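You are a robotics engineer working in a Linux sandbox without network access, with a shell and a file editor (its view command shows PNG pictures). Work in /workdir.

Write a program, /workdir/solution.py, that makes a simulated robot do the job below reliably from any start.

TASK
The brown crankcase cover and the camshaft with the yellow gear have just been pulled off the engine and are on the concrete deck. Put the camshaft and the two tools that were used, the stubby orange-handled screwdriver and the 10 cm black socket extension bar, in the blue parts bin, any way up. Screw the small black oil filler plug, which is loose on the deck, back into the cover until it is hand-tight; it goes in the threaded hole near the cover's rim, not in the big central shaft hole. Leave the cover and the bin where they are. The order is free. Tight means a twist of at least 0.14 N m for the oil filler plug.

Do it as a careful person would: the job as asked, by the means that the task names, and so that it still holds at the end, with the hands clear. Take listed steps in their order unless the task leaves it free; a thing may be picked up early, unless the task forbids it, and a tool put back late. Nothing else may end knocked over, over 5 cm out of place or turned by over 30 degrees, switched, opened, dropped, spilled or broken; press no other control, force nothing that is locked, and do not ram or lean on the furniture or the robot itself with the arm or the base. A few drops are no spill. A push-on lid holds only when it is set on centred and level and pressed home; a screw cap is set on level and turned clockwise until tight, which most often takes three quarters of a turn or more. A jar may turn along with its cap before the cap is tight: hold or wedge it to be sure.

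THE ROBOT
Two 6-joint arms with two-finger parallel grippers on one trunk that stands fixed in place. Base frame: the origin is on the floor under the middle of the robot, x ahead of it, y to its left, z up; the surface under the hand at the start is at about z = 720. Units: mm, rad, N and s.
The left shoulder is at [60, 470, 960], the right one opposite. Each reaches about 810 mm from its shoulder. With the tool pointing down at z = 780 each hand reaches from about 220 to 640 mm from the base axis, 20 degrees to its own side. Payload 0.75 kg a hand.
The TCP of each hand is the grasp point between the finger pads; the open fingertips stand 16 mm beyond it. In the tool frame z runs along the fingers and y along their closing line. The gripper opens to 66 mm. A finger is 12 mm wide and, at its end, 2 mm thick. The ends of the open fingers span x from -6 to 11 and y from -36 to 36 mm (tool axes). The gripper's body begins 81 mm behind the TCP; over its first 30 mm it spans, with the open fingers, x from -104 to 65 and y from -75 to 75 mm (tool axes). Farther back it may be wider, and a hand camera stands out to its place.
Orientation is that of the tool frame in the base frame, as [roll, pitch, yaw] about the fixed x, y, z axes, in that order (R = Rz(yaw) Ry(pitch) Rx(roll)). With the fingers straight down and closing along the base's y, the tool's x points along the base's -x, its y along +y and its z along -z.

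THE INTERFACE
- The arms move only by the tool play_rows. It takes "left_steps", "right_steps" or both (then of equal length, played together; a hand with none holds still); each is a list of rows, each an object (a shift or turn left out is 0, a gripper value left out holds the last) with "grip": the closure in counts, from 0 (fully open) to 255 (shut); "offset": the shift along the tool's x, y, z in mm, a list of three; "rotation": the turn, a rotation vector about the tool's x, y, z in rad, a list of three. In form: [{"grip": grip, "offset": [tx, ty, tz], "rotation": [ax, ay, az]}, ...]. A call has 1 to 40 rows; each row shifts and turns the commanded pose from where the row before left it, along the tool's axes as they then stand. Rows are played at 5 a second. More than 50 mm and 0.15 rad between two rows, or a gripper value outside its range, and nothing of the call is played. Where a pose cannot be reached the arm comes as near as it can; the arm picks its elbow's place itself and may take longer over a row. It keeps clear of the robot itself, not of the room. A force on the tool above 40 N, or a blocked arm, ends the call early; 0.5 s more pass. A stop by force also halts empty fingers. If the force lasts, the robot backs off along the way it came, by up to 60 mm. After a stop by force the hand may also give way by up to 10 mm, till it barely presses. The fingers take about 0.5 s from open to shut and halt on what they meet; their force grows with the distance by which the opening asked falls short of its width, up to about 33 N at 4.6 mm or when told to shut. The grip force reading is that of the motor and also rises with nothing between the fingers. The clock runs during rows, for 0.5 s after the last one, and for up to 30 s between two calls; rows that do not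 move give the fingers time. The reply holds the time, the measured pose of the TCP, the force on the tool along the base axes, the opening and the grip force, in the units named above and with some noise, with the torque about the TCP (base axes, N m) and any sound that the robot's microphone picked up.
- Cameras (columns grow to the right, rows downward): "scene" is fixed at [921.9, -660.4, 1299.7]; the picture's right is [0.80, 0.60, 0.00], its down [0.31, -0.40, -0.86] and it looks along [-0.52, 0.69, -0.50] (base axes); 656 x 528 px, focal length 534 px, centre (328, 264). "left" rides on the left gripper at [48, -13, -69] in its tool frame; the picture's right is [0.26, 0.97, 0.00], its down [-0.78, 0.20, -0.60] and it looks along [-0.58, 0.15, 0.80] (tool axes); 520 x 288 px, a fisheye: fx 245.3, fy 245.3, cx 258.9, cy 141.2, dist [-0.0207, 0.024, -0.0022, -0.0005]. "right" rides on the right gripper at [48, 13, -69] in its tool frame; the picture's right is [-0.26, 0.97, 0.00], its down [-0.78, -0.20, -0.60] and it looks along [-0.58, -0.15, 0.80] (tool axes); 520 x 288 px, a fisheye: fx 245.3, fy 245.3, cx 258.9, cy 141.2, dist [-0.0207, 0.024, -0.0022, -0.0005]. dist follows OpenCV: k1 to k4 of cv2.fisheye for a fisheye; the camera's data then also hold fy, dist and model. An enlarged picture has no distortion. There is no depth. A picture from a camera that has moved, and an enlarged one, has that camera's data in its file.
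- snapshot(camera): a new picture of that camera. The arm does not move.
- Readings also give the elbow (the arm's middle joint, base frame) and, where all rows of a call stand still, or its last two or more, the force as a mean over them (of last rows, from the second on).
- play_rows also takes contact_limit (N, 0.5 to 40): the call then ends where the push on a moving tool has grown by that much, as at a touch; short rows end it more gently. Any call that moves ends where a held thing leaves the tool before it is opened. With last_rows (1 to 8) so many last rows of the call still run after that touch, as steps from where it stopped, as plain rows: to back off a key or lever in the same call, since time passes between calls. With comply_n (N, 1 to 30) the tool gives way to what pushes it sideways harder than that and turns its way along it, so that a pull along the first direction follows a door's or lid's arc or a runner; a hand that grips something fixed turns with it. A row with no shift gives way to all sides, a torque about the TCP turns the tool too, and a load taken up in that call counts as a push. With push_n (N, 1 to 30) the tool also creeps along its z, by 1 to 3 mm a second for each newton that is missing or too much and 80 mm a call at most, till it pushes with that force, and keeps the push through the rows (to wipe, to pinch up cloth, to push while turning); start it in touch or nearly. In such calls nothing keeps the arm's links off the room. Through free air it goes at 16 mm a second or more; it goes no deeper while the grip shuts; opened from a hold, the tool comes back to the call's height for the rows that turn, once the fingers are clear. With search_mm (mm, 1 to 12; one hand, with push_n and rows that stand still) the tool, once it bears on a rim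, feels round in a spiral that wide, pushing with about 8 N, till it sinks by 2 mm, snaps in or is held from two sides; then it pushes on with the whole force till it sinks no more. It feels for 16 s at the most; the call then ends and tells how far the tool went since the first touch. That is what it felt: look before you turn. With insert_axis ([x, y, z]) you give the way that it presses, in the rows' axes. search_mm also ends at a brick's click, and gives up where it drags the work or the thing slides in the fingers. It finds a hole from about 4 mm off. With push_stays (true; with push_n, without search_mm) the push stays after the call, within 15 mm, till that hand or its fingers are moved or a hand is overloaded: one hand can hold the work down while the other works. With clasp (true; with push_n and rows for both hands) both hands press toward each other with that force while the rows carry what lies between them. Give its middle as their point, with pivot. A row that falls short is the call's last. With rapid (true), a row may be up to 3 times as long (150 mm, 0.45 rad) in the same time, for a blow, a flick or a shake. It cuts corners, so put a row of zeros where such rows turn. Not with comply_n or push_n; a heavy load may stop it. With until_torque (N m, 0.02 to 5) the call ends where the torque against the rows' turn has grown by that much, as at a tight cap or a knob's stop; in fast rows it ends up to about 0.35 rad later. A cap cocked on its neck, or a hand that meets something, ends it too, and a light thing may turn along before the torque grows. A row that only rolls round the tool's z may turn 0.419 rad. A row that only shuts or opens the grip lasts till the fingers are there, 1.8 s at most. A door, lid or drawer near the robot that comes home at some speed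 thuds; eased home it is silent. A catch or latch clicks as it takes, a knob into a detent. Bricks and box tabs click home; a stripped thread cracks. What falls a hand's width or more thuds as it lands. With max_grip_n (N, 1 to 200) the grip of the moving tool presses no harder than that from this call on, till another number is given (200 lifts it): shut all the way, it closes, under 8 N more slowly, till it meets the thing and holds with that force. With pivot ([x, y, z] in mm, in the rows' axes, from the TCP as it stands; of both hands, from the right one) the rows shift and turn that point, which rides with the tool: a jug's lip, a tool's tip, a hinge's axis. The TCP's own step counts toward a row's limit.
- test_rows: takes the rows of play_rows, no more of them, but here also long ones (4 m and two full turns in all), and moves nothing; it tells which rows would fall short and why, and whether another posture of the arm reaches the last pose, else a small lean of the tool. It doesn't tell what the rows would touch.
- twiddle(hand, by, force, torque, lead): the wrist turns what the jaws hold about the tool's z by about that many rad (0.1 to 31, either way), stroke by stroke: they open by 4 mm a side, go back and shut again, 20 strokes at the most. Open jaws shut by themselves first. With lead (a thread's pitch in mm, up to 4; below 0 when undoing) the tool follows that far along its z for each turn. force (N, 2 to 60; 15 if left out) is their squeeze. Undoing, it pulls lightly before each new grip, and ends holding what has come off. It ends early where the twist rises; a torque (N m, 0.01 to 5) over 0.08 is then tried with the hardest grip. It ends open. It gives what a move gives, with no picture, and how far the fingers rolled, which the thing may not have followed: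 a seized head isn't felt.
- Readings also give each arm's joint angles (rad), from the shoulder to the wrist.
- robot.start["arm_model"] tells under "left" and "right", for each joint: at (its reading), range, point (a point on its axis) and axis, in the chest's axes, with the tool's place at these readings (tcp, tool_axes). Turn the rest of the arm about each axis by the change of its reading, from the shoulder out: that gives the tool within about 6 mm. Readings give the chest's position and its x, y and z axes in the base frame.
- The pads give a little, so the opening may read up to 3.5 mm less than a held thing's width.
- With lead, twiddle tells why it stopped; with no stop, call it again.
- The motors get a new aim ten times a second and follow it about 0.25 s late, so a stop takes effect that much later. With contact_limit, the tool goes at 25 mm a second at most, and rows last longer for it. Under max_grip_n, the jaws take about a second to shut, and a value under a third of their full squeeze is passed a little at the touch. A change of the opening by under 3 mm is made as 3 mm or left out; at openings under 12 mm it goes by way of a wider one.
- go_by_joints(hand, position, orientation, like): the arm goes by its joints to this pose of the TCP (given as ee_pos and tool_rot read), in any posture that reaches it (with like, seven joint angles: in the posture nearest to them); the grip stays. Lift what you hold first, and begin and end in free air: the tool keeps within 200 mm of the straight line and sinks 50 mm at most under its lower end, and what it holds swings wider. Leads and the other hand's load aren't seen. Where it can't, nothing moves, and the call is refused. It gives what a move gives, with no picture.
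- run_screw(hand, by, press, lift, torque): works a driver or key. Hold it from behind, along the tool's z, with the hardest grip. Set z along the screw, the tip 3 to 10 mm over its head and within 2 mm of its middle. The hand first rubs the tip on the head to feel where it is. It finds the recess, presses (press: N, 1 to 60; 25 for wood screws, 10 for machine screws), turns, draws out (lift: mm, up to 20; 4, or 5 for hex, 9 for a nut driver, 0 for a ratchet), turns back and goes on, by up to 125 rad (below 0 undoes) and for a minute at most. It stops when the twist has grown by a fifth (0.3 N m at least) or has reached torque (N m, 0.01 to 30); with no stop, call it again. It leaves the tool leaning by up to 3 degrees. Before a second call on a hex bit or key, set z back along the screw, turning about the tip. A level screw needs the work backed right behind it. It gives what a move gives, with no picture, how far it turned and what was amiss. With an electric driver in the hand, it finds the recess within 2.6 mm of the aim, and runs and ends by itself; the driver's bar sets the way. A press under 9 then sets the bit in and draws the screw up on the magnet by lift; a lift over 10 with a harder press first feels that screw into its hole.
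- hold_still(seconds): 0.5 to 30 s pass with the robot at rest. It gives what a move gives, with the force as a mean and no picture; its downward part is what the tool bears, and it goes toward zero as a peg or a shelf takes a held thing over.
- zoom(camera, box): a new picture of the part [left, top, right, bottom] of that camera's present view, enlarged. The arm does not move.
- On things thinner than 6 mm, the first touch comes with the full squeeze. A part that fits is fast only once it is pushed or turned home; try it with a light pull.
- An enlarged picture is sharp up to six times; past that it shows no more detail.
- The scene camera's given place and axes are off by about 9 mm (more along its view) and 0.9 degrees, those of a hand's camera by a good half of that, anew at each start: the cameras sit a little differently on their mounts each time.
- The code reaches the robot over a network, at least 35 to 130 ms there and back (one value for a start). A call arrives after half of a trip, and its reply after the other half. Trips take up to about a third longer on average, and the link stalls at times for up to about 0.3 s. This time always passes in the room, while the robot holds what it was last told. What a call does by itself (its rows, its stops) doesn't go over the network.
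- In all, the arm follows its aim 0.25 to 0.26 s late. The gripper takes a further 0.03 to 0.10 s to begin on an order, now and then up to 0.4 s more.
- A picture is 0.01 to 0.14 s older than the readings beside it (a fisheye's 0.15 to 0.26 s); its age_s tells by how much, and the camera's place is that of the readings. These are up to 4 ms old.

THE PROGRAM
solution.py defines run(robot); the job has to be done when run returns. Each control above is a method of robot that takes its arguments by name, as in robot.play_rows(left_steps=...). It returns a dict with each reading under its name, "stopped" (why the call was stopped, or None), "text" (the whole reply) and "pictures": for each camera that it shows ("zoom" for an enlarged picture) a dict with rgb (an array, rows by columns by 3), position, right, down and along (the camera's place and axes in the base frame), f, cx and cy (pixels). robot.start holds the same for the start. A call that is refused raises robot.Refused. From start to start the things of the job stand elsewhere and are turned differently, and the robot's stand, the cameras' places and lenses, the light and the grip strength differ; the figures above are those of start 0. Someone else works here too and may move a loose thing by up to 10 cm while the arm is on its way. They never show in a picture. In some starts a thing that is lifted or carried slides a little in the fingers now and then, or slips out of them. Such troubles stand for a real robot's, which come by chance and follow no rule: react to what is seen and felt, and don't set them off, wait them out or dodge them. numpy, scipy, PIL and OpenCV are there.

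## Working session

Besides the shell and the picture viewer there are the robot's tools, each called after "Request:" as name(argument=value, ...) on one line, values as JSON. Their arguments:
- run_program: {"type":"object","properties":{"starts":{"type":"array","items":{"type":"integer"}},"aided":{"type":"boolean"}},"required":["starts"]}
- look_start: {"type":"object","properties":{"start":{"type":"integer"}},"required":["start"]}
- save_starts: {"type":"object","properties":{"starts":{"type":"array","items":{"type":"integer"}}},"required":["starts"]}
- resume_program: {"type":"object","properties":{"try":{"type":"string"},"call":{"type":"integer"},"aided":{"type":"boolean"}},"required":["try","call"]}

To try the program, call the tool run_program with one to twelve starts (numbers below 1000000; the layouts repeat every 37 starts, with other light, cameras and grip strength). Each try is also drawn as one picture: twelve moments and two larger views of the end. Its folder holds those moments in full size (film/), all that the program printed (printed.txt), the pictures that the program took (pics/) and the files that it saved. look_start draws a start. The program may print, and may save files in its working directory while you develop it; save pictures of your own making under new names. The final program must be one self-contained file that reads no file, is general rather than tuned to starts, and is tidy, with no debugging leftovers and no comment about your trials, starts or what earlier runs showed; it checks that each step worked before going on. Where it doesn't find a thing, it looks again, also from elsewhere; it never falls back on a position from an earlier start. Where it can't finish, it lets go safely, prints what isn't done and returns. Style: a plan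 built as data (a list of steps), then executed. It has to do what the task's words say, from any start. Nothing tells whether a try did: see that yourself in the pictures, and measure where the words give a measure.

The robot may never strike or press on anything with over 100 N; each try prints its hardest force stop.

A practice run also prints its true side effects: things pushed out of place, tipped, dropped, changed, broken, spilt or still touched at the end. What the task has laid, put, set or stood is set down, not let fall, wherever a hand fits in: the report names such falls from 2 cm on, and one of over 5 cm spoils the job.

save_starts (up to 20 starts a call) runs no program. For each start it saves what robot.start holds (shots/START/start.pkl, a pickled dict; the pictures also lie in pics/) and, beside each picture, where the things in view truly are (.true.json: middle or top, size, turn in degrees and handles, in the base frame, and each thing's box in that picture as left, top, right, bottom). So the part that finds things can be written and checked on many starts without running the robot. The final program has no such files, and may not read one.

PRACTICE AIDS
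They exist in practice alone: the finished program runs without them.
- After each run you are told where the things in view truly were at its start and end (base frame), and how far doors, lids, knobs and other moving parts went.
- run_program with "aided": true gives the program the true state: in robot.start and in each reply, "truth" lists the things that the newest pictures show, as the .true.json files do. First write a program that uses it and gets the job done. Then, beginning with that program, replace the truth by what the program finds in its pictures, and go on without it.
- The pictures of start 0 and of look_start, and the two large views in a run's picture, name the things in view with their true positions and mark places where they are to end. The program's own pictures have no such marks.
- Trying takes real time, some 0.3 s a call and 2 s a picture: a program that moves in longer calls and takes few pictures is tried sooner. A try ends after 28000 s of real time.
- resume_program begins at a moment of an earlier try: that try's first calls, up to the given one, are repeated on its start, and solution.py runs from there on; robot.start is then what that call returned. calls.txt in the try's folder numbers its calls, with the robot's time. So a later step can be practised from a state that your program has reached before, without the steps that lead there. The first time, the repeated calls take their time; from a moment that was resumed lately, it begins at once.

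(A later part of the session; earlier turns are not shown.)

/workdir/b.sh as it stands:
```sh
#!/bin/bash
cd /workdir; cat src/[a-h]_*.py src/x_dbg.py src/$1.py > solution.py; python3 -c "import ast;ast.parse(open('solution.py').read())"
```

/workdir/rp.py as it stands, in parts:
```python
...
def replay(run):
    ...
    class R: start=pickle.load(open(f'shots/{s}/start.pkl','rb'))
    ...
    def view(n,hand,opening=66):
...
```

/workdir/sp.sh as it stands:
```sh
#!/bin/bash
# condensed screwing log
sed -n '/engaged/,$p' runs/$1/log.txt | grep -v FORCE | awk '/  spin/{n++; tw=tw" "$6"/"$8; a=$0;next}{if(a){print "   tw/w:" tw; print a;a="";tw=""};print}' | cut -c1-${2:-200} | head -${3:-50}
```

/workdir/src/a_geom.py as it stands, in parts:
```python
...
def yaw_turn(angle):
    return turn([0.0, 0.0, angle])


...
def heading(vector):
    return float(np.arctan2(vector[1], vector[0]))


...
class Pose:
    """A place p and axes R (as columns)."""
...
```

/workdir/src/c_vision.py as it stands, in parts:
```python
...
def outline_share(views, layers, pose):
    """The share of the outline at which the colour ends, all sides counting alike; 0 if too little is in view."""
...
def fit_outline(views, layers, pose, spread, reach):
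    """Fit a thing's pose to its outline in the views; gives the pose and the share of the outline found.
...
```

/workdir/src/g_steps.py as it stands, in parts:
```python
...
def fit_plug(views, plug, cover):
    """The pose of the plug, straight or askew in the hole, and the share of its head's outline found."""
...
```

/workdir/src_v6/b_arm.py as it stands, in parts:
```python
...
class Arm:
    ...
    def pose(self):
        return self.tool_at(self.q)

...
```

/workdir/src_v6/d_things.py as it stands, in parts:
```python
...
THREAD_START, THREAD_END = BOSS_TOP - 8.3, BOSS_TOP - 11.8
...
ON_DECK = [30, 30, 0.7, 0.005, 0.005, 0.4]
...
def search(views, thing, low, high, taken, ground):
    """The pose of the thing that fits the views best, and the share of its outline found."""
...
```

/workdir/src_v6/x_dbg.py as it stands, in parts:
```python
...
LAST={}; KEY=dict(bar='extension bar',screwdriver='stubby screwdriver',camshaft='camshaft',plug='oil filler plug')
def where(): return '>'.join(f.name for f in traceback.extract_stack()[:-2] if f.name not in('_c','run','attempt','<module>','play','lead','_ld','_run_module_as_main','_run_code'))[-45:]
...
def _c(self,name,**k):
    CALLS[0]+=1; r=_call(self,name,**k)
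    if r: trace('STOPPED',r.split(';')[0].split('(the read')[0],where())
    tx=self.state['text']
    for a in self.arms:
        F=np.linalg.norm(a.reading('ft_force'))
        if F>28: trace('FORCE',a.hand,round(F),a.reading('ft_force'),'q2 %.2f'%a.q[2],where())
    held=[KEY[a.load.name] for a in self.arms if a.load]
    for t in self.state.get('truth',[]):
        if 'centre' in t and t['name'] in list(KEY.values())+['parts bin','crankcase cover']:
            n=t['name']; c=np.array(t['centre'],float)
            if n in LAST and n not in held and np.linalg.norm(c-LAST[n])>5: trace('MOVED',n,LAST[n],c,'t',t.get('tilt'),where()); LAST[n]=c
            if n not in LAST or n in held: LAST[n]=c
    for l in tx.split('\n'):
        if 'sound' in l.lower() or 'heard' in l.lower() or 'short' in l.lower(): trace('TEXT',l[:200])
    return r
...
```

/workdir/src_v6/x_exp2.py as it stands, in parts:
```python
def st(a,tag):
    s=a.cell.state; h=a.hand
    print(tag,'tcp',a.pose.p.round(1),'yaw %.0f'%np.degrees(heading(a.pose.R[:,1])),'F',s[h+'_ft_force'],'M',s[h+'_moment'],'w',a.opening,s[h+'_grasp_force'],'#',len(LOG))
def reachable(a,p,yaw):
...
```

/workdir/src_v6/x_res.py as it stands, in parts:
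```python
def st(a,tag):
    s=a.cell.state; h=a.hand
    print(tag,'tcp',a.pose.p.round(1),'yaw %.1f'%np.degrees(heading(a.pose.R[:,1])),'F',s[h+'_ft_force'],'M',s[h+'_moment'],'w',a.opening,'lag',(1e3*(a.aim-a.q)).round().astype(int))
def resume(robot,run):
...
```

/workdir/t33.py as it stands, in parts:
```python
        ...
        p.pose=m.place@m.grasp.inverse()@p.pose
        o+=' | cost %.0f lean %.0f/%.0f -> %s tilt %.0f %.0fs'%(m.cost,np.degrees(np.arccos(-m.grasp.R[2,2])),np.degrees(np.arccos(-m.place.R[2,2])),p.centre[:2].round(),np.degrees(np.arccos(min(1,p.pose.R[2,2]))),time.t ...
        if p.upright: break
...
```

View /workdir/v/a.png

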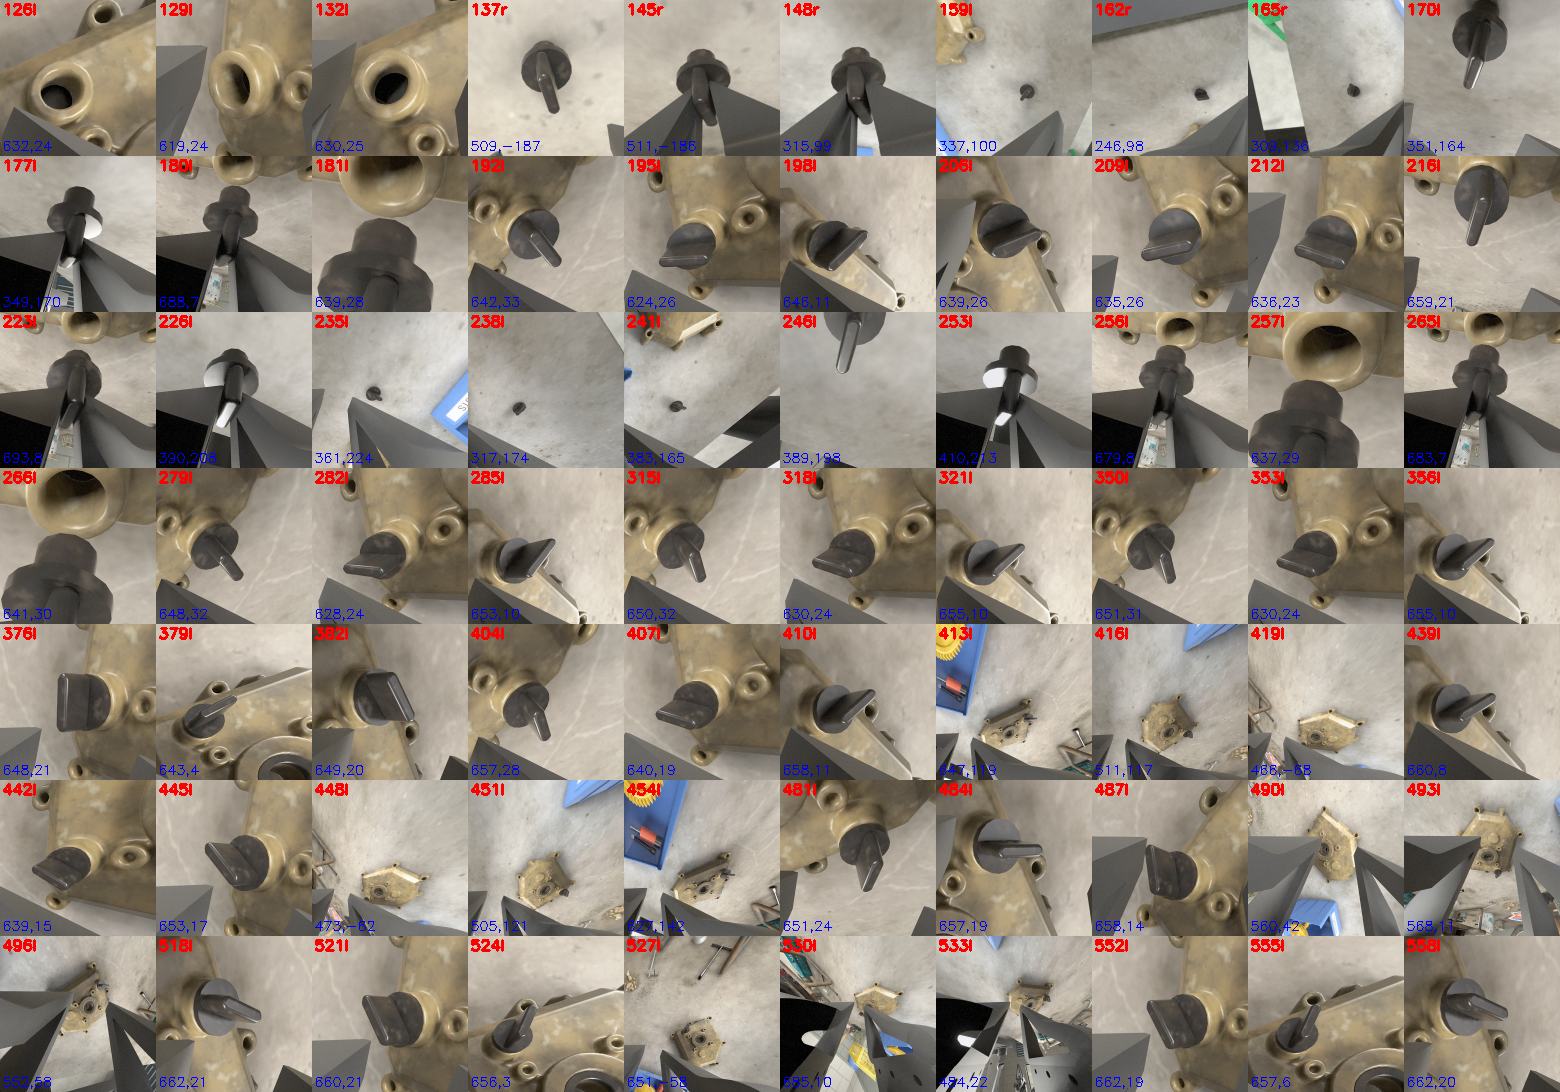

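```bash
cd /workdir && export OMP_NUM_THREADS=1 OPENBLAS_NUM_THREADS=1; cat > t48.py <<'E'
exec(open('rp.py').read())
def trace(*a): pass
run=sys.argv[1]; c,V,view,calls=replay(run); hand=sys.argv[3]; plug,cover=c.things['plug'],c.things['cover']; print('cover',cover.pose.p,np.degrees(heading(cover.pose.R[:,0])).round())
C=[n for n in calls if n>=int(sys.argv[2])]; G=[]
for n in C:
    if G and len(G[-1])<3 and n-G[-1][-1]<=4: G[-1].append(n)
    else: G.append([n])
for g in G:
    if len(g)<3: continue
    try: vs=[view(n,hand,22) for n in g]
    except AssertionError: print(g,'other hand'); continue
    if vs[0].f>500:
        p,s=fit_plug(vs,plug,cover)
        if s>0.65:
            print(g[0],'plug %.2f'%s,p.p-[0,0,720+THREAD_END],'yaw %.0f'%(np.degrees(heading(p.R[:,0]))%180),'tilt %.0f'%np.degrees(np.arccos(min(1,p.R[2,2])))); cover.pose=Pose([*p.p[:2],cover.pose.p[2]],cover.pose.R)
    else:
        p,s=fit_outline(vs,cover.layers,cover.pose,ON_DECK,8); s=outline_share(vs,cover.proof,p)
        if s>0.6: print(g[0],'   cover %.2f'%s,p.p,'yaw %.1f'%np.degrees(heading(p.R[:,0]))); cover.pose=p
E
python3 t48.py 046_start1139 190 left | grep -v recognise
```

```text
cover [634.4  27.3 721.2] -175.0
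192 plug 0.99 [642.5  26.2   6.7] yaw 145 tilt 19
206 plug 0.99 [642.6  25.9   6.6] yaw 143 tilt 19
279 plug 0.99 [643.7  26.2   2.1] yaw 142 tilt 0
315 plug 0.98 [644.2  25.6   1.9] yaw 132 tilt 0
350 plug 0.98 [648.   23.4   0.8] yaw 130 tilt 0
376 plug 0.98 [650.8  21.9   0.7] yaw 70 tilt 0
404 plug 0.99 [654.9  18.5  -0.4] yaw 133 tilt 0
413    cover 0.97 [652.9  19.  720.9] yaw -179.1
439 plug 0.96 [655.9  19.8  -0.1] yaw 123 tilt 0
448    cover 0.96 [653.8  20.1 720.8] yaw -179.0
481 plug 0.99 [660.7  23.4  -0.3] yaw 118 tilt 0
490    cover 1.00 [659.1  23.7 720.6] yaw -178.0
518 plug 0.94 [663.3  24.5  -0.2] yaw 107 tilt 0
527    cover 0.95 [661.4  24.8 720.9] yaw -177.7
552 plug 0.94 [663.   24.3  -0. ] yaw 102 tilt 0
561    cover 0.99 [661.2  24.8 720.3] yaw -177.8
590 plug 0.96 [667.8  23.8  -0.3] yaw 97 tilt 0
599    cover 0.99 [666.1  24.2 720.8] yaw -178.1
625 plug 0.97 [674.1  21.8  -0.2] yaw 71 tilt 0
634    cover 1.00 [672.4  22.2 720.7] yaw -179.2
```

```bash
cd /workdir
python3 - <<'E'
s=open('src/x_dbg.py').read()
s=s.replace("""    for l in tx.split('\\n'):""","""    for t in self.state.get('truth',[]):
        if t['name']=='crankcase cover' and 'centre' in t:
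            c=np.array(t['centre'][:2],float)+yaw_turn(np.radians(t['yaw']))[:2,:2]@(-75.5,-38.4)
            if 'hole' in LAST and np.linalg.norm(c-LAST['hole'])>0.5: trace('CREEP',*(c-LAST['hole']).round(1),where()[-34:])
            LAST['hole']=c
    for l in tx.split('\\n'):""")
open('src/x_dbg.py','w').write(s)
E
./b.sh x_none; ./sp.sh 045_start1130 330 40 | grep -E "tw/w|engaged|plug 0|tighten" | sed -E 's/\| cra[^|]*\|//' | head -34
```

```text
[173 317s] engaged [0.2 0.4 0.9] lean 44.0 skew -0.14
   tw/w: 0.14/-1.6 0.17/-2.0 0.04/-1.9 0.21/-2.1 0.18/-2.3 0.01/-2.7 0.22/-2.8 0.04/-2.3 0.11/-1.4 0.2/-0.5 -0.06/0.2 -0.05/0.5 0.04/-0.2 -0.03/-0.4 0.03/-0.9 0.21/-1.1
[202 361s] plug 0.98 yaw -155.0 [2.2 2.1 1.5]  oil 608,-4,785 y-154 t0 
[207 369s] engaged [-0.8 -0.2 -1.2] lean 44.0 skew -0.23
   tw/w: 0.07/-1.1 0.22/-1.1 0.15/-1.1 0.02/-1.0 0.03/-1.2 0.13/-1.4 0.04/-0.9 0.27/-0.3 0.23/0.3 0.12/0.9 0.11/0.1 0.09/-0.3 0.11/-0.6 0.18/-0.9 0.26/-0.8
[235 412s] plug 0.98 yaw -157.0 [0.9 1.6 0.2]  oil 609,-2,784 y25 t0 
[240 422s] engaged [-0.4  0.8 -0.2] lean 46.0 skew -0.29
   tw/w: 0.34/-2.3 0.17/-2.4
   tw/w: 0.04/-2.5 0.01/-2.9
   tw/w: 0.06/-3.7 0.03/-3.7 0.3/-3.4 0.03/-2.4 0.04/-1.5
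   tw/w: 0.23/-0.5 0.08/0.1 0.19/0.4 0.06/-0.7 0.1/-1.1 0.14/-1.3
[272 472s] engaged [ 0.8 -0.   0.3] lean 48.0 skew -0.27
   tw/w: 0.19/-2.2 0.05/-2.6 0.04/-2.8 0.18/-3.1 0.21/-3.3
   tw/w: 0.23/-2.9 0.22/-2.7 0.17/-2.4
   tw/w: 0.19/-1.6 0.24/-0.3 0.08/0.7 0.14/2.2 -0.06/2.8
[298 519s] plug 0.98 yaw 68.0 [ 4.2  5.2 -1.2]  oil 617,8,782 y68 t0 
[312 546s] engaged [ 0.5 -0.3 -0. ] lean 51.0 skew -0.21
[316 550s]   tighten 3.0 [ 0.8  0.9 -3.9] T -0.69 M [0.14, 0.74, 0.16] w 8.4  oil 618,8,782 y64 t0 
[318 553s]   tighten 6.0 [ 1.1  1.  -7.3] T -0.57 M [0.06, 0.68, 0.14] w 8.4  oil 618,7,782 y61 t0 
[320 555s]   tighten 9.0 [  0.9   1.3 -10.2] T -0.86 M [0.22, 0.9, 0.15] w 8.1  oil 618,7,782 y60 t0 
[322 558s]   tighten 12.0 [  1.1   1.2 -12.8] T -0.73 M [0.08, 0.91, 0.15] w 8.1  oil 618,7,782 y58 t0 
[333 581s] plug 0.98 yaw 57.0 [ 2.4  0.3 -0. ]  oil 618,7,782 y58 t0 
```

Request:
run_program(starts=[1176,1161,1167,1178,1213,1198], aided=true)

```text
start 1176: the program ran to its end; ended at 772 s after 399 calls; force stops 0; side effects: none; picture: runs/047_start1176/film.png
truly, at the start (base frame, mm): camshaft middle [383.0, 387.0, 793.0], turned -120.0 degrees; parts bin top [609.0, 348.0, 724.0], turned -69.0 degrees; stubby screwdriver middle [279.0, 522.0, 734.0], turned 129.0 degrees; parts bin middle [609.0, 348.0, 782.0], turned -69.0 degrees; extension bar middle [267.0, 118.0, 729.0], turned 168.0 degrees; crankcase cover middle [548.0, 29.0, 748.0], turned 153.0 degrees; oil filler plug middle [550.0, -190.0, 738.0], turned 0.0 degrees
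truly, at the end (base frame, mm): camshaft middle [641.0, 364.0, 797.0], turned -164.0 degrees; parts bin top [609.0, 348.0, 724.0], turned -69.0 degrees; stubby screwdriver middle [598.0, 334.0, 737.0], turned 121.0 degrees; parts bin middle [609.0, 348.0, 782.0], turned -69.0 degrees; extension bar middle [571.0, 331.0, 733.0], turned 53.0 degrees; crankcase cover middle [562.0, 31.0, 748.0], turned 149.0 degrees; plaster flake middle [354.0, 709.0, 721.0], turned -40.0 degrees
Done: survey the deck.
Done: put the extension bar in the bin.
Done: put the screwdriver in the bin.
Done: put the camshaft in the bin.
Done: set the filler plug in its hole.
The plug stands fast against 0.34 N m.
Done: screw the filler plug tight.
Done: move the hands clear.
The job is done.

start 1161: the program ran to its end; ended at 662 s after 386 calls; force stops 0; side effects: none; picture: runs/047_start1161/film.png
truly, at the start (base frame, mm): camshaft middle [351.0, 253.0, 793.0], turned -14.0 degrees; stubby screwdriver middle [370.0, 441.0, 734.0], turned 55.0 degrees; parts bin middle [646.0, 289.0, 782.0], turned 159.0 degrees; extension bar middle [340.0, 40.0, 729.0], turned -109.0 degrees; crankcase cover middle [567.0, -49.0, 748.0], turned 161.0 degrees
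truly, at the end (base frame, mm): camshaft middle [625.0, 259.0, 797.0], turned -62.0 degrees; stubby screwdriver middle [647.0, 303.0, 737.0], turned 140.0 degrees; parts bin middle [646.0, 289.0, 782.0], turned 159.0 degrees; extension bar middle [668.0, 333.0, 731.0], turned 152.0 degrees; crankcase cover middle [588.0, -35.0, 748.0], turned 165.0 degrees
Done: survey the deck.
Done: put the extension bar in the bin.
Done: put the screwdriver in the bin.
Done: put the camshaft in the bin.
Done: set the filler plug in its hole.
Trouble (screw the filler plug tight): the right arm was stopped: stopped in row 3 (right hand): the held thing left the tool; the commanded pose is now the measured one.
Trouble (screw the filler plug tight): no hand can get at the plug.
Trouble (screw the filler plug tight): no hand can get at the plug.
Trouble (screw the filler plug tight): no hand can get at the plug.
Trouble (screw the filler plug tight): no hand can get at the plug.
Done: move the hands clear.
NOT done: screw the filler plug tight.

start 1167: the program ran to its end; ended at 699 s after 398 calls; force stops 0; side effects: none; picture: runs/047_start1167/film.png
truly, at the start (base frame, mm): camshaft middle [382.0, 289.0, 793.0], turned 53.0 degrees; parts bin top [566.0, 241.0, 724.0], turned -172.0 degrees; stubby screwdriver middle [235.0, 337.0, 734.0], turned 72.0 degrees; parts bin middle [566.0, 241.0, 782.0], turned -172.0 degrees; extension bar middle [240.0, 187.0, 729.0], turned -148.0 degrees; crankcase cover middle [548.0, -70.0, 748.0], turned -160.0 degrees; oil filler plug middle [550.0, -240.0, 738.0], turned 0.0 degrees
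truly, at the end (base frame, mm): camshaft middle [563.0, 205.0, 797.0], turned 94.0 degrees; parts bin top [566.0, 241.0, 724.0], turned -172.0 degrees; stubby screwdriver middle [572.0, 262.0, 737.0], turned 32.0 degrees; parts bin middle [566.0, 241.0, 782.0], turned -172.0 degrees; extension bar middle [563.0, 288.0, 733.0], turned 167.0 degrees; crankcase cover middle [558.0, -52.0, 748.0], turned -163.0 degrees; plaster flake middle [354.0, 659.0, 721.0], turned -40.0 degrees
Done: survey the deck.
Done: put the extension bar in the bin.
Done: put the screwdriver in the bin.
Done: put the camshaft in the bin.
Done: set the filler plug in its hole.
The plug stands fast against 0.44 N m.
Done: screw the filler plug tight.
Done: move the hands clear.
The job is done.

start 1178: the program ran to its end; ended at 779 s after 431 calls; force stops 2, the hardest at 46 N; side effects: none; picture: runs/047_start1178/film.png
truly, at the start (base frame, mm): camshaft middle [247.0, 266.0, 793.0], turned -162.0 degrees; parts bin top [578.0, 195.0, 724.0], turned -90.0 degrees; stubby screwdriver middle [252.0, 414.0, 734.0], turned 139.0 degrees; parts bin middle [578.0, 195.0, 782.0], turned -90.0 degrees; extension bar middle [227.0, -48.0, 729.0], turned 90.0 degrees; crankcase cover middle [562.0, -80.0, 748.0], turned -129.0 degrees; oil filler plug middle [550.0, -290.0, 738.0], turned 0.0 degrees
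truly, at the end (base frame, mm): camshaft middle [607.0, 200.0, 797.0], turned -15.0 degrees; parts bin top [578.0, 195.0, 724.0], turned -90.0 degrees; stubby screwdriver middle [560.0, 200.0, 741.0], turned 74.0 degrees; parts bin middle [578.0, 195.0, 782.0], turned -90.0 degrees; extension bar middle [531.0, 196.0, 733.0], turned -111.0 degrees; crankcase cover middle [560.0, -69.0, 748.0], turned -132.0 degrees; plaster flake middle [354.0, 609.0, 721.0], turned -40.0 degrees
truly, parts that move: crankshaft turns from 0 (shut) to 360 (open) degrees: 0 at the start, 0 to 0 on the way, 0 at the end
Done: survey the deck.
Done: put the extension bar in the bin.
Trouble (put the screwdriver in the bin): the right arm was stopped: stopped in row 8 (right hand): the force on the tool passed its limit at 46 N (the readings are from after the stop); the commanded pose is now the measured one.
Done: put the screwdriver in the bin.
Done: put the camshaft in the bin.
Trouble (set the filler plug in its hole): the right arm was stopped: stopped in row 7 (right hand): the force on the tool passed its limit at 40 N (the readings are from after the stop); the commanded pose is now the measured one.
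Done: set the filler plug in its hole.
The plug stands fast against 0.48 N m.
Done: screw the filler plug tight.
Done: move the hands clear.
The job is done.

start 1213: the program ran to its end; ended at 1197 s after 655 calls; force stops 4, the hardest at 40 N; side effects: none; picture: runs/047_start1213/film.png
truly, at the start (base frame, mm): camshaft middle [383.0, 387.0, 793.0], turned -120.0 degrees; stubby screwdriver middle [279.0, 522.0, 734.0], turned 129.0 degrees; parts bin middle [609.0, 348.0, 782.0], turned -69.0 degrees; extension bar middle [267.0, 118.0, 729.0], turned 168.0 degrees; crankcase cover middle [548.0, 29.0, 748.0], turned 153.0 degrees; oil filler plug middle [550.0, -190.0, 738.0], turned 0.0 degrees
truly, at the end (base frame, mm): camshaft middle [621.0, 359.0, 797.0], turned 130.0 degrees; stubby screwdriver middle [581.0, 336.0, 737.0], turned 97.0 degrees; parts bin middle [609.0, 348.0, 782.0], turned -69.0 degrees; extension bar middle [547.0, 327.0, 733.0], turned -105.0 degrees; crankcase cover middle [535.0, 51.0, 748.0], turned 157.0 degrees; plaster flake middle [354.0, 709.0, 721.0], turned -40.0 degrees
Done: survey the deck.
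Done: put the extension bar in the bin.
Done: put the screwdriver in the bin.
Done: put the camshaft in the bin.
Done: set the filler plug in its hole.
Trouble (screw the filler plug tight): the left arm was stopped: stopped in row 6 (left hand): the force on the tool passed its limit at 40 N (the readings are from after the stop); the commanded pose is now the measured one.
Trouble (screw the filler plug tight): the left arm was stopped: stopped in row 5 (left hand): the force on the tool passed its limit at 40 N (the readings are from after the stop); the commanded pose is now the measured one.
The plug stands fast against 0.31 N m.
Done: screw the filler plug tight.
Done: move the hands clear.
The job is done.

start 1198: the program ran to its end; ended at 718 s after 422 calls; force stops 0; side effects: none; picture: runs/047_start1198/film.png
truly, at the start (base frame, mm): camshaft middle [351.0, 253.0, 793.0], turned -14.0 degrees; parts bin top [646.0, 289.0, 724.0], turned 159.0 degrees; stubby screwdriver middle [370.0, 441.0, 734.0], turned 55.0 degrees; parts bin middle [646.0, 289.0, 782.0], turned 159.0 degrees; extension bar middle [340.0, 40.0, 729.0], turned -109.0 degrees; crankcase cover middle [567.0, -49.0, 748.0], turned 161.0 degrees
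truly, at the end (base frame, mm): camshaft middle [622.0, 253.0, 797.0], turned -17.0 degrees; parts bin top [646.0, 289.0, 724.0], turned 159.0 degrees; stubby screwdriver middle [641.0, 282.0, 737.0], turned 146.0 degrees; parts bin middle [646.0, 289.0, 782.0], turned 159.0 degrees; extension bar middle [647.0, 300.0, 731.0], turned 151.0 degrees; crankcase cover middle [568.0, -46.0, 748.0], turned 160.0 degrees; plaster flake middle [454.0, 659.0, 721.0], turned -40.0 degrees
Done: survey the deck.
Trouble (put the extension bar in the bin): the left arm was stopped: stopped in row 6 (left hand): the held thing left the tool; the commanded pose is now the measured one.
Done: put the extension bar in the bin.
Done: put the screwdriver in the bin.
Done: put the camshaft in the bin.
Done: set the filler plug in its hole.
The plug stands fast against 0.36 N m.
Done: screw the filler plug tight.
Done: move the hands clear.
The job is done.
```

```bash
cd /workdir; cat > t49.py <<'E'
import glob,sys,collections,numpy as np
tot=collections.defaultdict(list)
for d in sorted(glob.glob(f'runs/{sys.argv[1]}_start*')):
    L=open(d+'/log.txt').read().split('\n'); s=int(d.split('start')[1])%37
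    out=np.array([.8,-.6]) if s==29 else np.array([.8,.6]); S=collections.defaultdict(lambda:np.zeros(2))
    for l in L:
        if 'CREEP' in l:
            w=l.split(); v=np.array([float(w[3]),float(w[4])]); k='>'.join(w[5].split('>')[-2:]) if len(w)>5 else ''
            if 'engage' in k and 'dis' not in k: k=('spin:' if 'spin' in w[5] or 'in_plug' in w[5] else 'firm:')+k
            S[k]+=[v@out,v[1]*out[0]-v[0]*out[1]]
    print(d[5:],' '.join('%s %.0f,%.0f;'%(k,*v) for k,v in S.items() if np.abs(v).max()>1.5))
E
python3 t49.py 047; sed -n '/ entry /,$p' runs/047_start1161/log.txt | grep -vE "FORCE|MOVED" | sed -E 's/\| cra[^|]*\|//; s/  +/ /g' | awk '/ spin /{printf "%s/%s/%s ",$4,$6,$8;next} /CREEP/{printf "<%s,%s %s> ",$4,$5,substr($6,length($6)-12);next} {print}' | cut -c1-420 | head -24
```

```text
047_start1161 enter_hole>follow -1,-4; spin:engage>grip 2,6; screw_plug>spin_plug 18,5; firm:engage>follow 4,-1; firm:engage>settle 4,-2;
047_start1167 spin:engage>grip 1,-2; screw_plug>spin_plug 20,8; firm_stroke>follow -0,-2;
047_start1176 screw_plug>spin_plug 13,2;
047_start1178 enter_hole>follow -4,4; back_off>follow -2,-1; screw_plug>spin_plug 14,2;
047_start1198 enter_hole>follow -3,-2; screw_plug>spin_plug 7,1; spin:engage>grip 1,3; firm:engage>grip -0,3; firm_stroke>follow -1,-4;
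047_start1213 enter_hole>follow -3,0; spin:engage>grip 4,-0; firm:engage>grip 5,4; firm_stroke>follow 1,2; screw_plug>spin_plug 18,1; disengage>grip -2,1; disengage>follow -22,6; back_off>follow -8,0; views_of>travel -19,-1;
[157 274s] entry -90.0 [ 2.2 -1.3 -7.4] lean 47.0 oil 655,-38,786 y36 t0 
[170 295s] plug 0.97 yaw 36.0 [ 1.2 -1.1 2.3] oil 655,-38,786 y36 t0 
[170 295s] STEP set the filler plug in its hole None
[175 304s] engaged [ 0.1 -0.4 -0.6] lean 48.0 skew -0.1
<0.0,1.0 g>engage>grip> -2.7/0.41/-2.0 -2.5/0.15/-1.7 -2.3/0.28/-2.2 -2.1/0.1/-2.4 -1.9/0.04/-2.8 -1.7/0.03/-2.9 <0.8,2.5 lug>spin_plug> -1.5/0.04/-3.5 -1.3/0.02/-3.1 <1.0,0.0 lug>spin_plug> -1.1/0.07/-2.6 -0.9/0.13/-1.4 -0.7/0.18/-0.4 <0.0,1.0 lug>spin_plug> -0.4/0.1/0.3 <1.0,0.0 lug>spin_plug> -0.3/0.08/0.4 -0.0/0.05/-0.5 0.2/0.11/-0.8 0.4/0.26/-1.2 [204 348s] plug 0.99 yaw 26.0 [2.8 3.4 1.5] oil 657,-35,785 y-154 
[209 355s] engaged [ 0.2 0.7 -0.8] lean 48.0 skew -0.19
<-1.0,0.0 g>engage>grip> <1.0,0.0 lug>spin_plug> -2.6/0.05/-2.2 -2.4/0.25/-2.6 -2.2/0.24/-3.1 -2.0/0.13/-3.3 <1.0,1.0 lug>spin_plug> -1.8/0.23/-3.8 <-0.2,2.5 lug>spin_plug> -1.6/0.14/-5.3 -1.4/0.08/-5.5 -1.1/0.08/-10.5 [230 389s] plug 1.0 yaw -19.0 [1.6 3.1 1.2] oil 659,-32,785 y161 t0 
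[234 401s] engaged [-0.4 0.2 0.7] lean 48.0 skew -0.67
<1.0,1.0 g>engage>grip> -1.8/0.17/-3.8 <1.0,0.0 lug>spin_plug> -1.5/0.09/-4.1 -1.3/0.05/-3.7 <-0.2,2.5 lug>spin_plug> -1.1/0.19/-2.9 -0.9/0.21/-2.1 -0.7/0.0/-0.8 -0.5/-0.01/0.2 -0.3/-0.01/0.0 -0.1/0.06/-0.3 0.1/0.21/-0.9 0.4/0.24/-1.4 [258 438s] plug 0.98 yaw 26.0 [1.4 3.1 0.6] oil 661,-28,784 y26 t0 
[263 446s] engaged [-0.1 0. -1.8] lean 50.0 skew -0.21
-2.6/0.21/-1.6 -2.4/0.1/-2.0 -2.2/0.14/-2.3 <0.0,1.0 lug>spin_plug> -2.0/0.16/-2.8 <1.0,0.0 lug>spin_plug> -1.8/0.24/-3.3 -1.6/0.21/-4.0 <1.0,1.0 lug>spin_plug> -1.3/0.14/-3.9 -1.1/0.02/-3.0 -0.9/0.09/-1.8 <1.0,0.0 lug>spin_plug> -0.7/0.22/-0.8 -0.5/0.0/0.2 -0.3/-0.03/0.9 -0.1/-0.07/-0.2 0.1/0.14/-0.9 0.4/0.1/-1.3 [291 491s] plug 0.99 yaw 26.0 [ 2.1 4. -0. ] oil 663,-25,783 y-154 t0 
[295 498s] engaged [ 0.4 0.9 -0.4] lean 52.0 skew -0.23
<-1.3,2.5 g>engage>grip> -2.6/0.19/-2.5 <1.0,0.0 lug>spin_plug> -2.4/0.06/-2.6 -2.2/0.09/-2.9 -2.0/0.07/-3.6 <0.0,1.0 lug>spin_plug> -1.7/0.01/-4.4 <1.0,1.0 lug>spin_plug> -1.6/0.01/-6.5 -1.3/0.11/-9.9 [315 530s] plug 0.99 yaw 163.0 [ 1.3 3.6 -0.2] oil 664,-21,783 y164 t0 
[318 542s] engaged [ 0.3 -0.3 0.5] lean 52.0 skew -0.72
<-0.3,1.4 g>engage>grip> -1.7/0.02/-2.3 <1.0,1.0 lug>spin_plug> -1.5/0.02/-3.9 -1.3/0.06/-2.9 -1.1/0.15/-2.4 -0.9/0.11/-1.8 -0.7/0.22/-0.7 -0.5/0.06/-0.0 -0.3/0.03/1.6 -0.0/0.03/4.0 [340 577s] plug 0.97 yaw 66.0 [ 1.2 2. -1.1] oil 665,-19,782 y67 t0 
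[349 592s] recognise cover 1.0 [584.7 -45. 747.9] ground 0.0
<4.0,2.0 engage>follow> <2.0,0.0 engage>settle> <1.0,1.0 engage>settle> [356 606s] STOPPED stopped in row 2 (right hand): the held thing left the tool w_plug>tighten_plug>firm_stroke>engage>settle
<1.0,0.0 engage>settle> [357 607s] engaged [-0.2 0.5 -1.6] lean 57.0 skew -0.47
[360 611s] STOPPED stopped in row 3 (right hand): the held thing left the tool screw_plug>tighten_plug>firm_stroke>follow
<1.0,0.0 stroke>follow> [360 611s] TROUBLE the right arm was stopped: stopped in row 3 (right hand): the held thi
[374 635s] plug 0.99 yaw 56.0 [10.5 3.3 -0.4] oil 674,-16,782 y59 t0 
[374 635s] TROUBLE no hand can get at the plug
[379 645s] TROUBLE no hand can get at the plug
[381 649s] TROUBLE no hand can get at the plug
```

```bash
cd /workdir && cat > t50.py <<'E'
import glob,sys,re,numpy as np
for r in sys.argv[1:]:
    L=open(f'runs/{r}/log.txt').read().split('\n'); s=int(r.split('start')[1])%37
    out=np.array([.8,-.6]) if s==29 else np.array([.8,.6]); o=''; cr=0; k=0; print(r)
    f=lambda v:'%.0f,%.0f'%(v[:2]@out,v[2])
    for l in L:
        if 'engaged' in l:
            e=np.array(re.search(r'engaged \[(.*?)\]',l)[1].split(),float); o='l%s e%s:'%(l.split('lean ')[1].split('.')[0],f(e)); cr=0; k=0
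        elif 'CREEP' in l and o: cr+=np.array(l.split()[3:5],float)@out
        elif '  spin' in l:
            d=np.array(re.findall(r'\[(.*?)\]',l)[1].split(),float); k+=1
            if k%2: o+=' %s(c%.0f w%.0f)'%(f(d),cr,float(l.split(' w ')[1].split()[0]))
        elif '] plug' in l and o:
            if k: print('  ',o)
            o=''
E
python3 t50.py 047_start1161 047_start1167 047_start1176 047_start1198; sed -n '/ entry /,$p' runs/047_start1213/log.txt | grep -E "STOPPED|TROUBLE|engaged|\] plug|CREEP.*(diseng|back_off|views_of)" | sed -E 's/\| cra[^|]*\|//; s/  +/ /g; s/the force on the tool passed its limit//' | cut -c1-130 | sed -n '8,34p'
```

```text
047_start1161
   l48 e-0,-1: 0,0(c1 w-2) 0,0(c1 w-2) 0,1(c1 w-3) 0,2(c3 w-4) 1,2(c4 w-3) 1,3(c4 w-0) 1,2(c5 w0) 1,2(c5 w-1)
   l48 e1,-1: 0,0(c0 w-2) 1,1(c0 w-3) 1,2(c1 w-4) 1,3(c3 w-6)
   l48 e-0,1: -0,0(c1 w-4) 0,-0(c2 w-4) 0,2(c4 w-2) -0,2(c4 w0) -0,1(c4 w-0) -0,1(c4 w-1)
   l50 e-0,-2: 0,0(c0 w-2) 0,2(c0 w-2) 1,2(c1 w-3) 1,4(c3 w-4) 2,4(c3 w-2) 1,4(c4 w0) 1,3(c4 w-0) 1,3(c4 w-1)
   l52 e1,-0: 0,0(c0 w-2) 1,2(c1 w-3) 1,3(c2 w-4) 2,5(c3 w-10)
   l52 e0,0: -0,1(c1 w-2) 1,2(c2 w-3) 1,5(c2 w-2) 2,6(c2 w-0) 2,7(c2 w4)
047_start1167
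   l44 e-0,1: 0,0(c0 w-2) 0,1(c0 w-2) 1,2(c1 w-3) 0,1(c2 w-4) 1,2(c2 w-2) 1,2(c4 w-0) 1,2(c4 w-0) 1,2(c4 w-1)
   l46 e1,0: -0,0(c0 w-2) 0,1(c1 w-2) 1,2(c2 w-3) 1,2(c4 w-3) 1,2(c6 w-2) 0,2(c6 w0) 1,2(c6 w1) 0,2(c6 w-1)
   l48 e-1,-0: 0,0(c0 w-2) 0,1(c0 w-3) 1,1(c1 w-4) 0,2(c2 w-4) 1,3(c3 w-2) 1,2(c5 w-0) 0,1(c5 w0) 0,1(c5 w-1)
   l48 e1,-0: 0,0(c0 w-3) 1,1(c1 w-4) 1,2(c1 w-4)
   l48 e-0,-0: -0,0(c0 w-2) 1,0(c2 w-3) 1,1(c3 w-2) 1,2(c4 w-0) 0,2(c4 w0) -0,1(c4 w2)
   l48 e0,-0: -0,-0(c0 w-1) -0,-1(c0 w0)
   l48 e-0,-0: 0,1(c1 w-0) 2,3(c1 w1) 2,4(c1 w-3)
047_start1176
   l46 e1,0: 0,0(c0 w-2) 1,1(c0 w-3) 1,1(c1 w-4) 1,2(c3 w-5) 1,2(c3 w-3) 1,3(c4 w-2) 1,2(c4 w0) 1,2(c4 w-1)
   l48 e-0,-2: 0,0(c0 w-2) 0,1(c0 w-2) 1,2(c1 w-2) 1,2(c2 w-2) 1,4(c2 w-1) 1,4(c2 w1) 1,3(c2 w-0) 1,3(c2 w-1)
   l48 e0,-1: 0,0(c0 w-2) 1,1(c1 w-3) 0,2(c1 w-4) 1,2(c2 w-4) 1,2(c3 w-2) 1,2(c4 w0) 1,2(c4 w-0) 1,2(c4 w-1)
   l48 e0,-0: 0,1(c0 w-2) 1,1(c0 w-3) 1,2(c1 w-4) 1,2(c2 w-4) 1,3(c3 w-2) 1,3(c3 w0) 1,2(c3 w2) 1,2(c3 w2)
   l52 e-0,-1: -0,-0(c0 w-1) -0,-0(c0 w-0)
047_start1198
   l46 e0,0: -0,1(c-1 w-1) 1,2(c-1 w-0) 1,3(c-1 w-0) 1,3(c-1 w-1) 2,5(c-1 w-0) 3,7(c0 w1) 3,6(c0 w0) 2,5(c0 w-1)
   l46 e0,-1: 0,0(c-0 w-1) 1,1(c-1 w-1) -0,1(c-1 w-1) -0,2(c-0 w-2) 1,4(c1 w-0) 1,4(c1 w1) 1,4(c1 w-0) 1,4(c1 w-1)
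   l46 e0,2: 1,-0(c0 w-2) 1,0(c0 w-3) -0,1(c0 w-4) -0,2(c1 w-4) 0,2(c2 w-2) 0,3(c2 w-0) 1,2(c2 w-1) 1,3(c2 w-2)
   l46 e0,-0: 0,-0(c1 w-2) -0,0(c1 w-2) -1,1(c1 w-3) -0,1(c1 w-3) 0,2(c3 w-2) 0,3(c3 w0) 0,2(c4 w2)
[350 637s] engaged [-0.8 -0.1 1.2] lean 51.0 skew 0.53
[371 671s] plug 0.94 yaw 91.0 [3.2 0.4 1.7] oil 638,33,786 y92 t0 
[384 705s] engaged [-0.6 0.1 -0.9] lean 48.0 skew -0.66
[408 749s] plug 0.95 yaw 132.0 [ 2.8 -1.3 1.2] oil 639,32,785 y-47 t0 
[415 768s] engaged [-0.3 -1.1 -0.2] lean 46.0 skew -0.19
[443 817s] plug 0.97 yaw 138.0 [ 5.1 -4.4 -0. ] oil 644,28,784 y139 t0 
[449 835s] engaged [-0.1 -0.6 -0.6] lean 48.0 skew -0.13
[471 870s] plug 0.95 yaw 79.0 [ 3.7 -2.9 0. ] oil 648,25,784 y78 t0 
[478 888s] engaged [ 0.9 -0.3 -0. ] lean 50.0 skew -0.73
[484 896s] STOPPED stopped in row 3 (left hand): the held thing left the tool screw_plug>spin_plug
[496 914s] plug 0.96 yaw 83.0 [ 4.4 -1.7 -0.1] oil 652,23,784 y83 t0 
[511 946s] engaged [ 0.8 -0.2 1. ] lean 54.0 skew 0.77
[522 959s] STOPPED stopped in row 1 (left hand):  at 40 N _plug>tighten_plug>firm_stroke>disengage>grip
[522 959s] CREEP 0.1 1.5 en_plug>firm_stroke>disengage>grip
[523 961s] STOPPED stopped in row 6 (left hand):  at 40 N lug>tighten_plug>firm_stroke>disengage>follow
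[523 961s] CREEP -13.8 18.4 _plug>firm_stroke>disengage>follow
[523 961s] TROUBLE the left arm was stopped: stopped in row 6 (left hand): the force on t
[524 962s] CREEP 1.0 0.0 back_off>feel_load>rest
[525 964s] CREEP -1.0 0.0 back_off>grip
[527 966s] STOPPED stopped in row 5 (left hand):  at 40 N back_off>follow
[527 966s] CREEP -6.0 4.5 back_off>follow
[527 966s] TROUBLE the left arm was stopped: stopped in row 5 (left hand): the force on t
[528 967s] CREEP 0.0 1.0 back_off>feel_load>rest
[530 970s] STOPPED stopped in row 5 (left hand):  at 40 N w_plug>insert_plug>sight_plug>views_of>travel
[530 970s] CREEP -15.4 10.9 rt_plug>sight_plug>views_of>travel
[530 970s] TROUBLE the left arm was stopped: stopped in row 5 (left hand): the force on t
[544 996s] plug 0.02 yaw 160.0 [0.2 0.3 2. ] oil 619,60,784 y63 t0 
```

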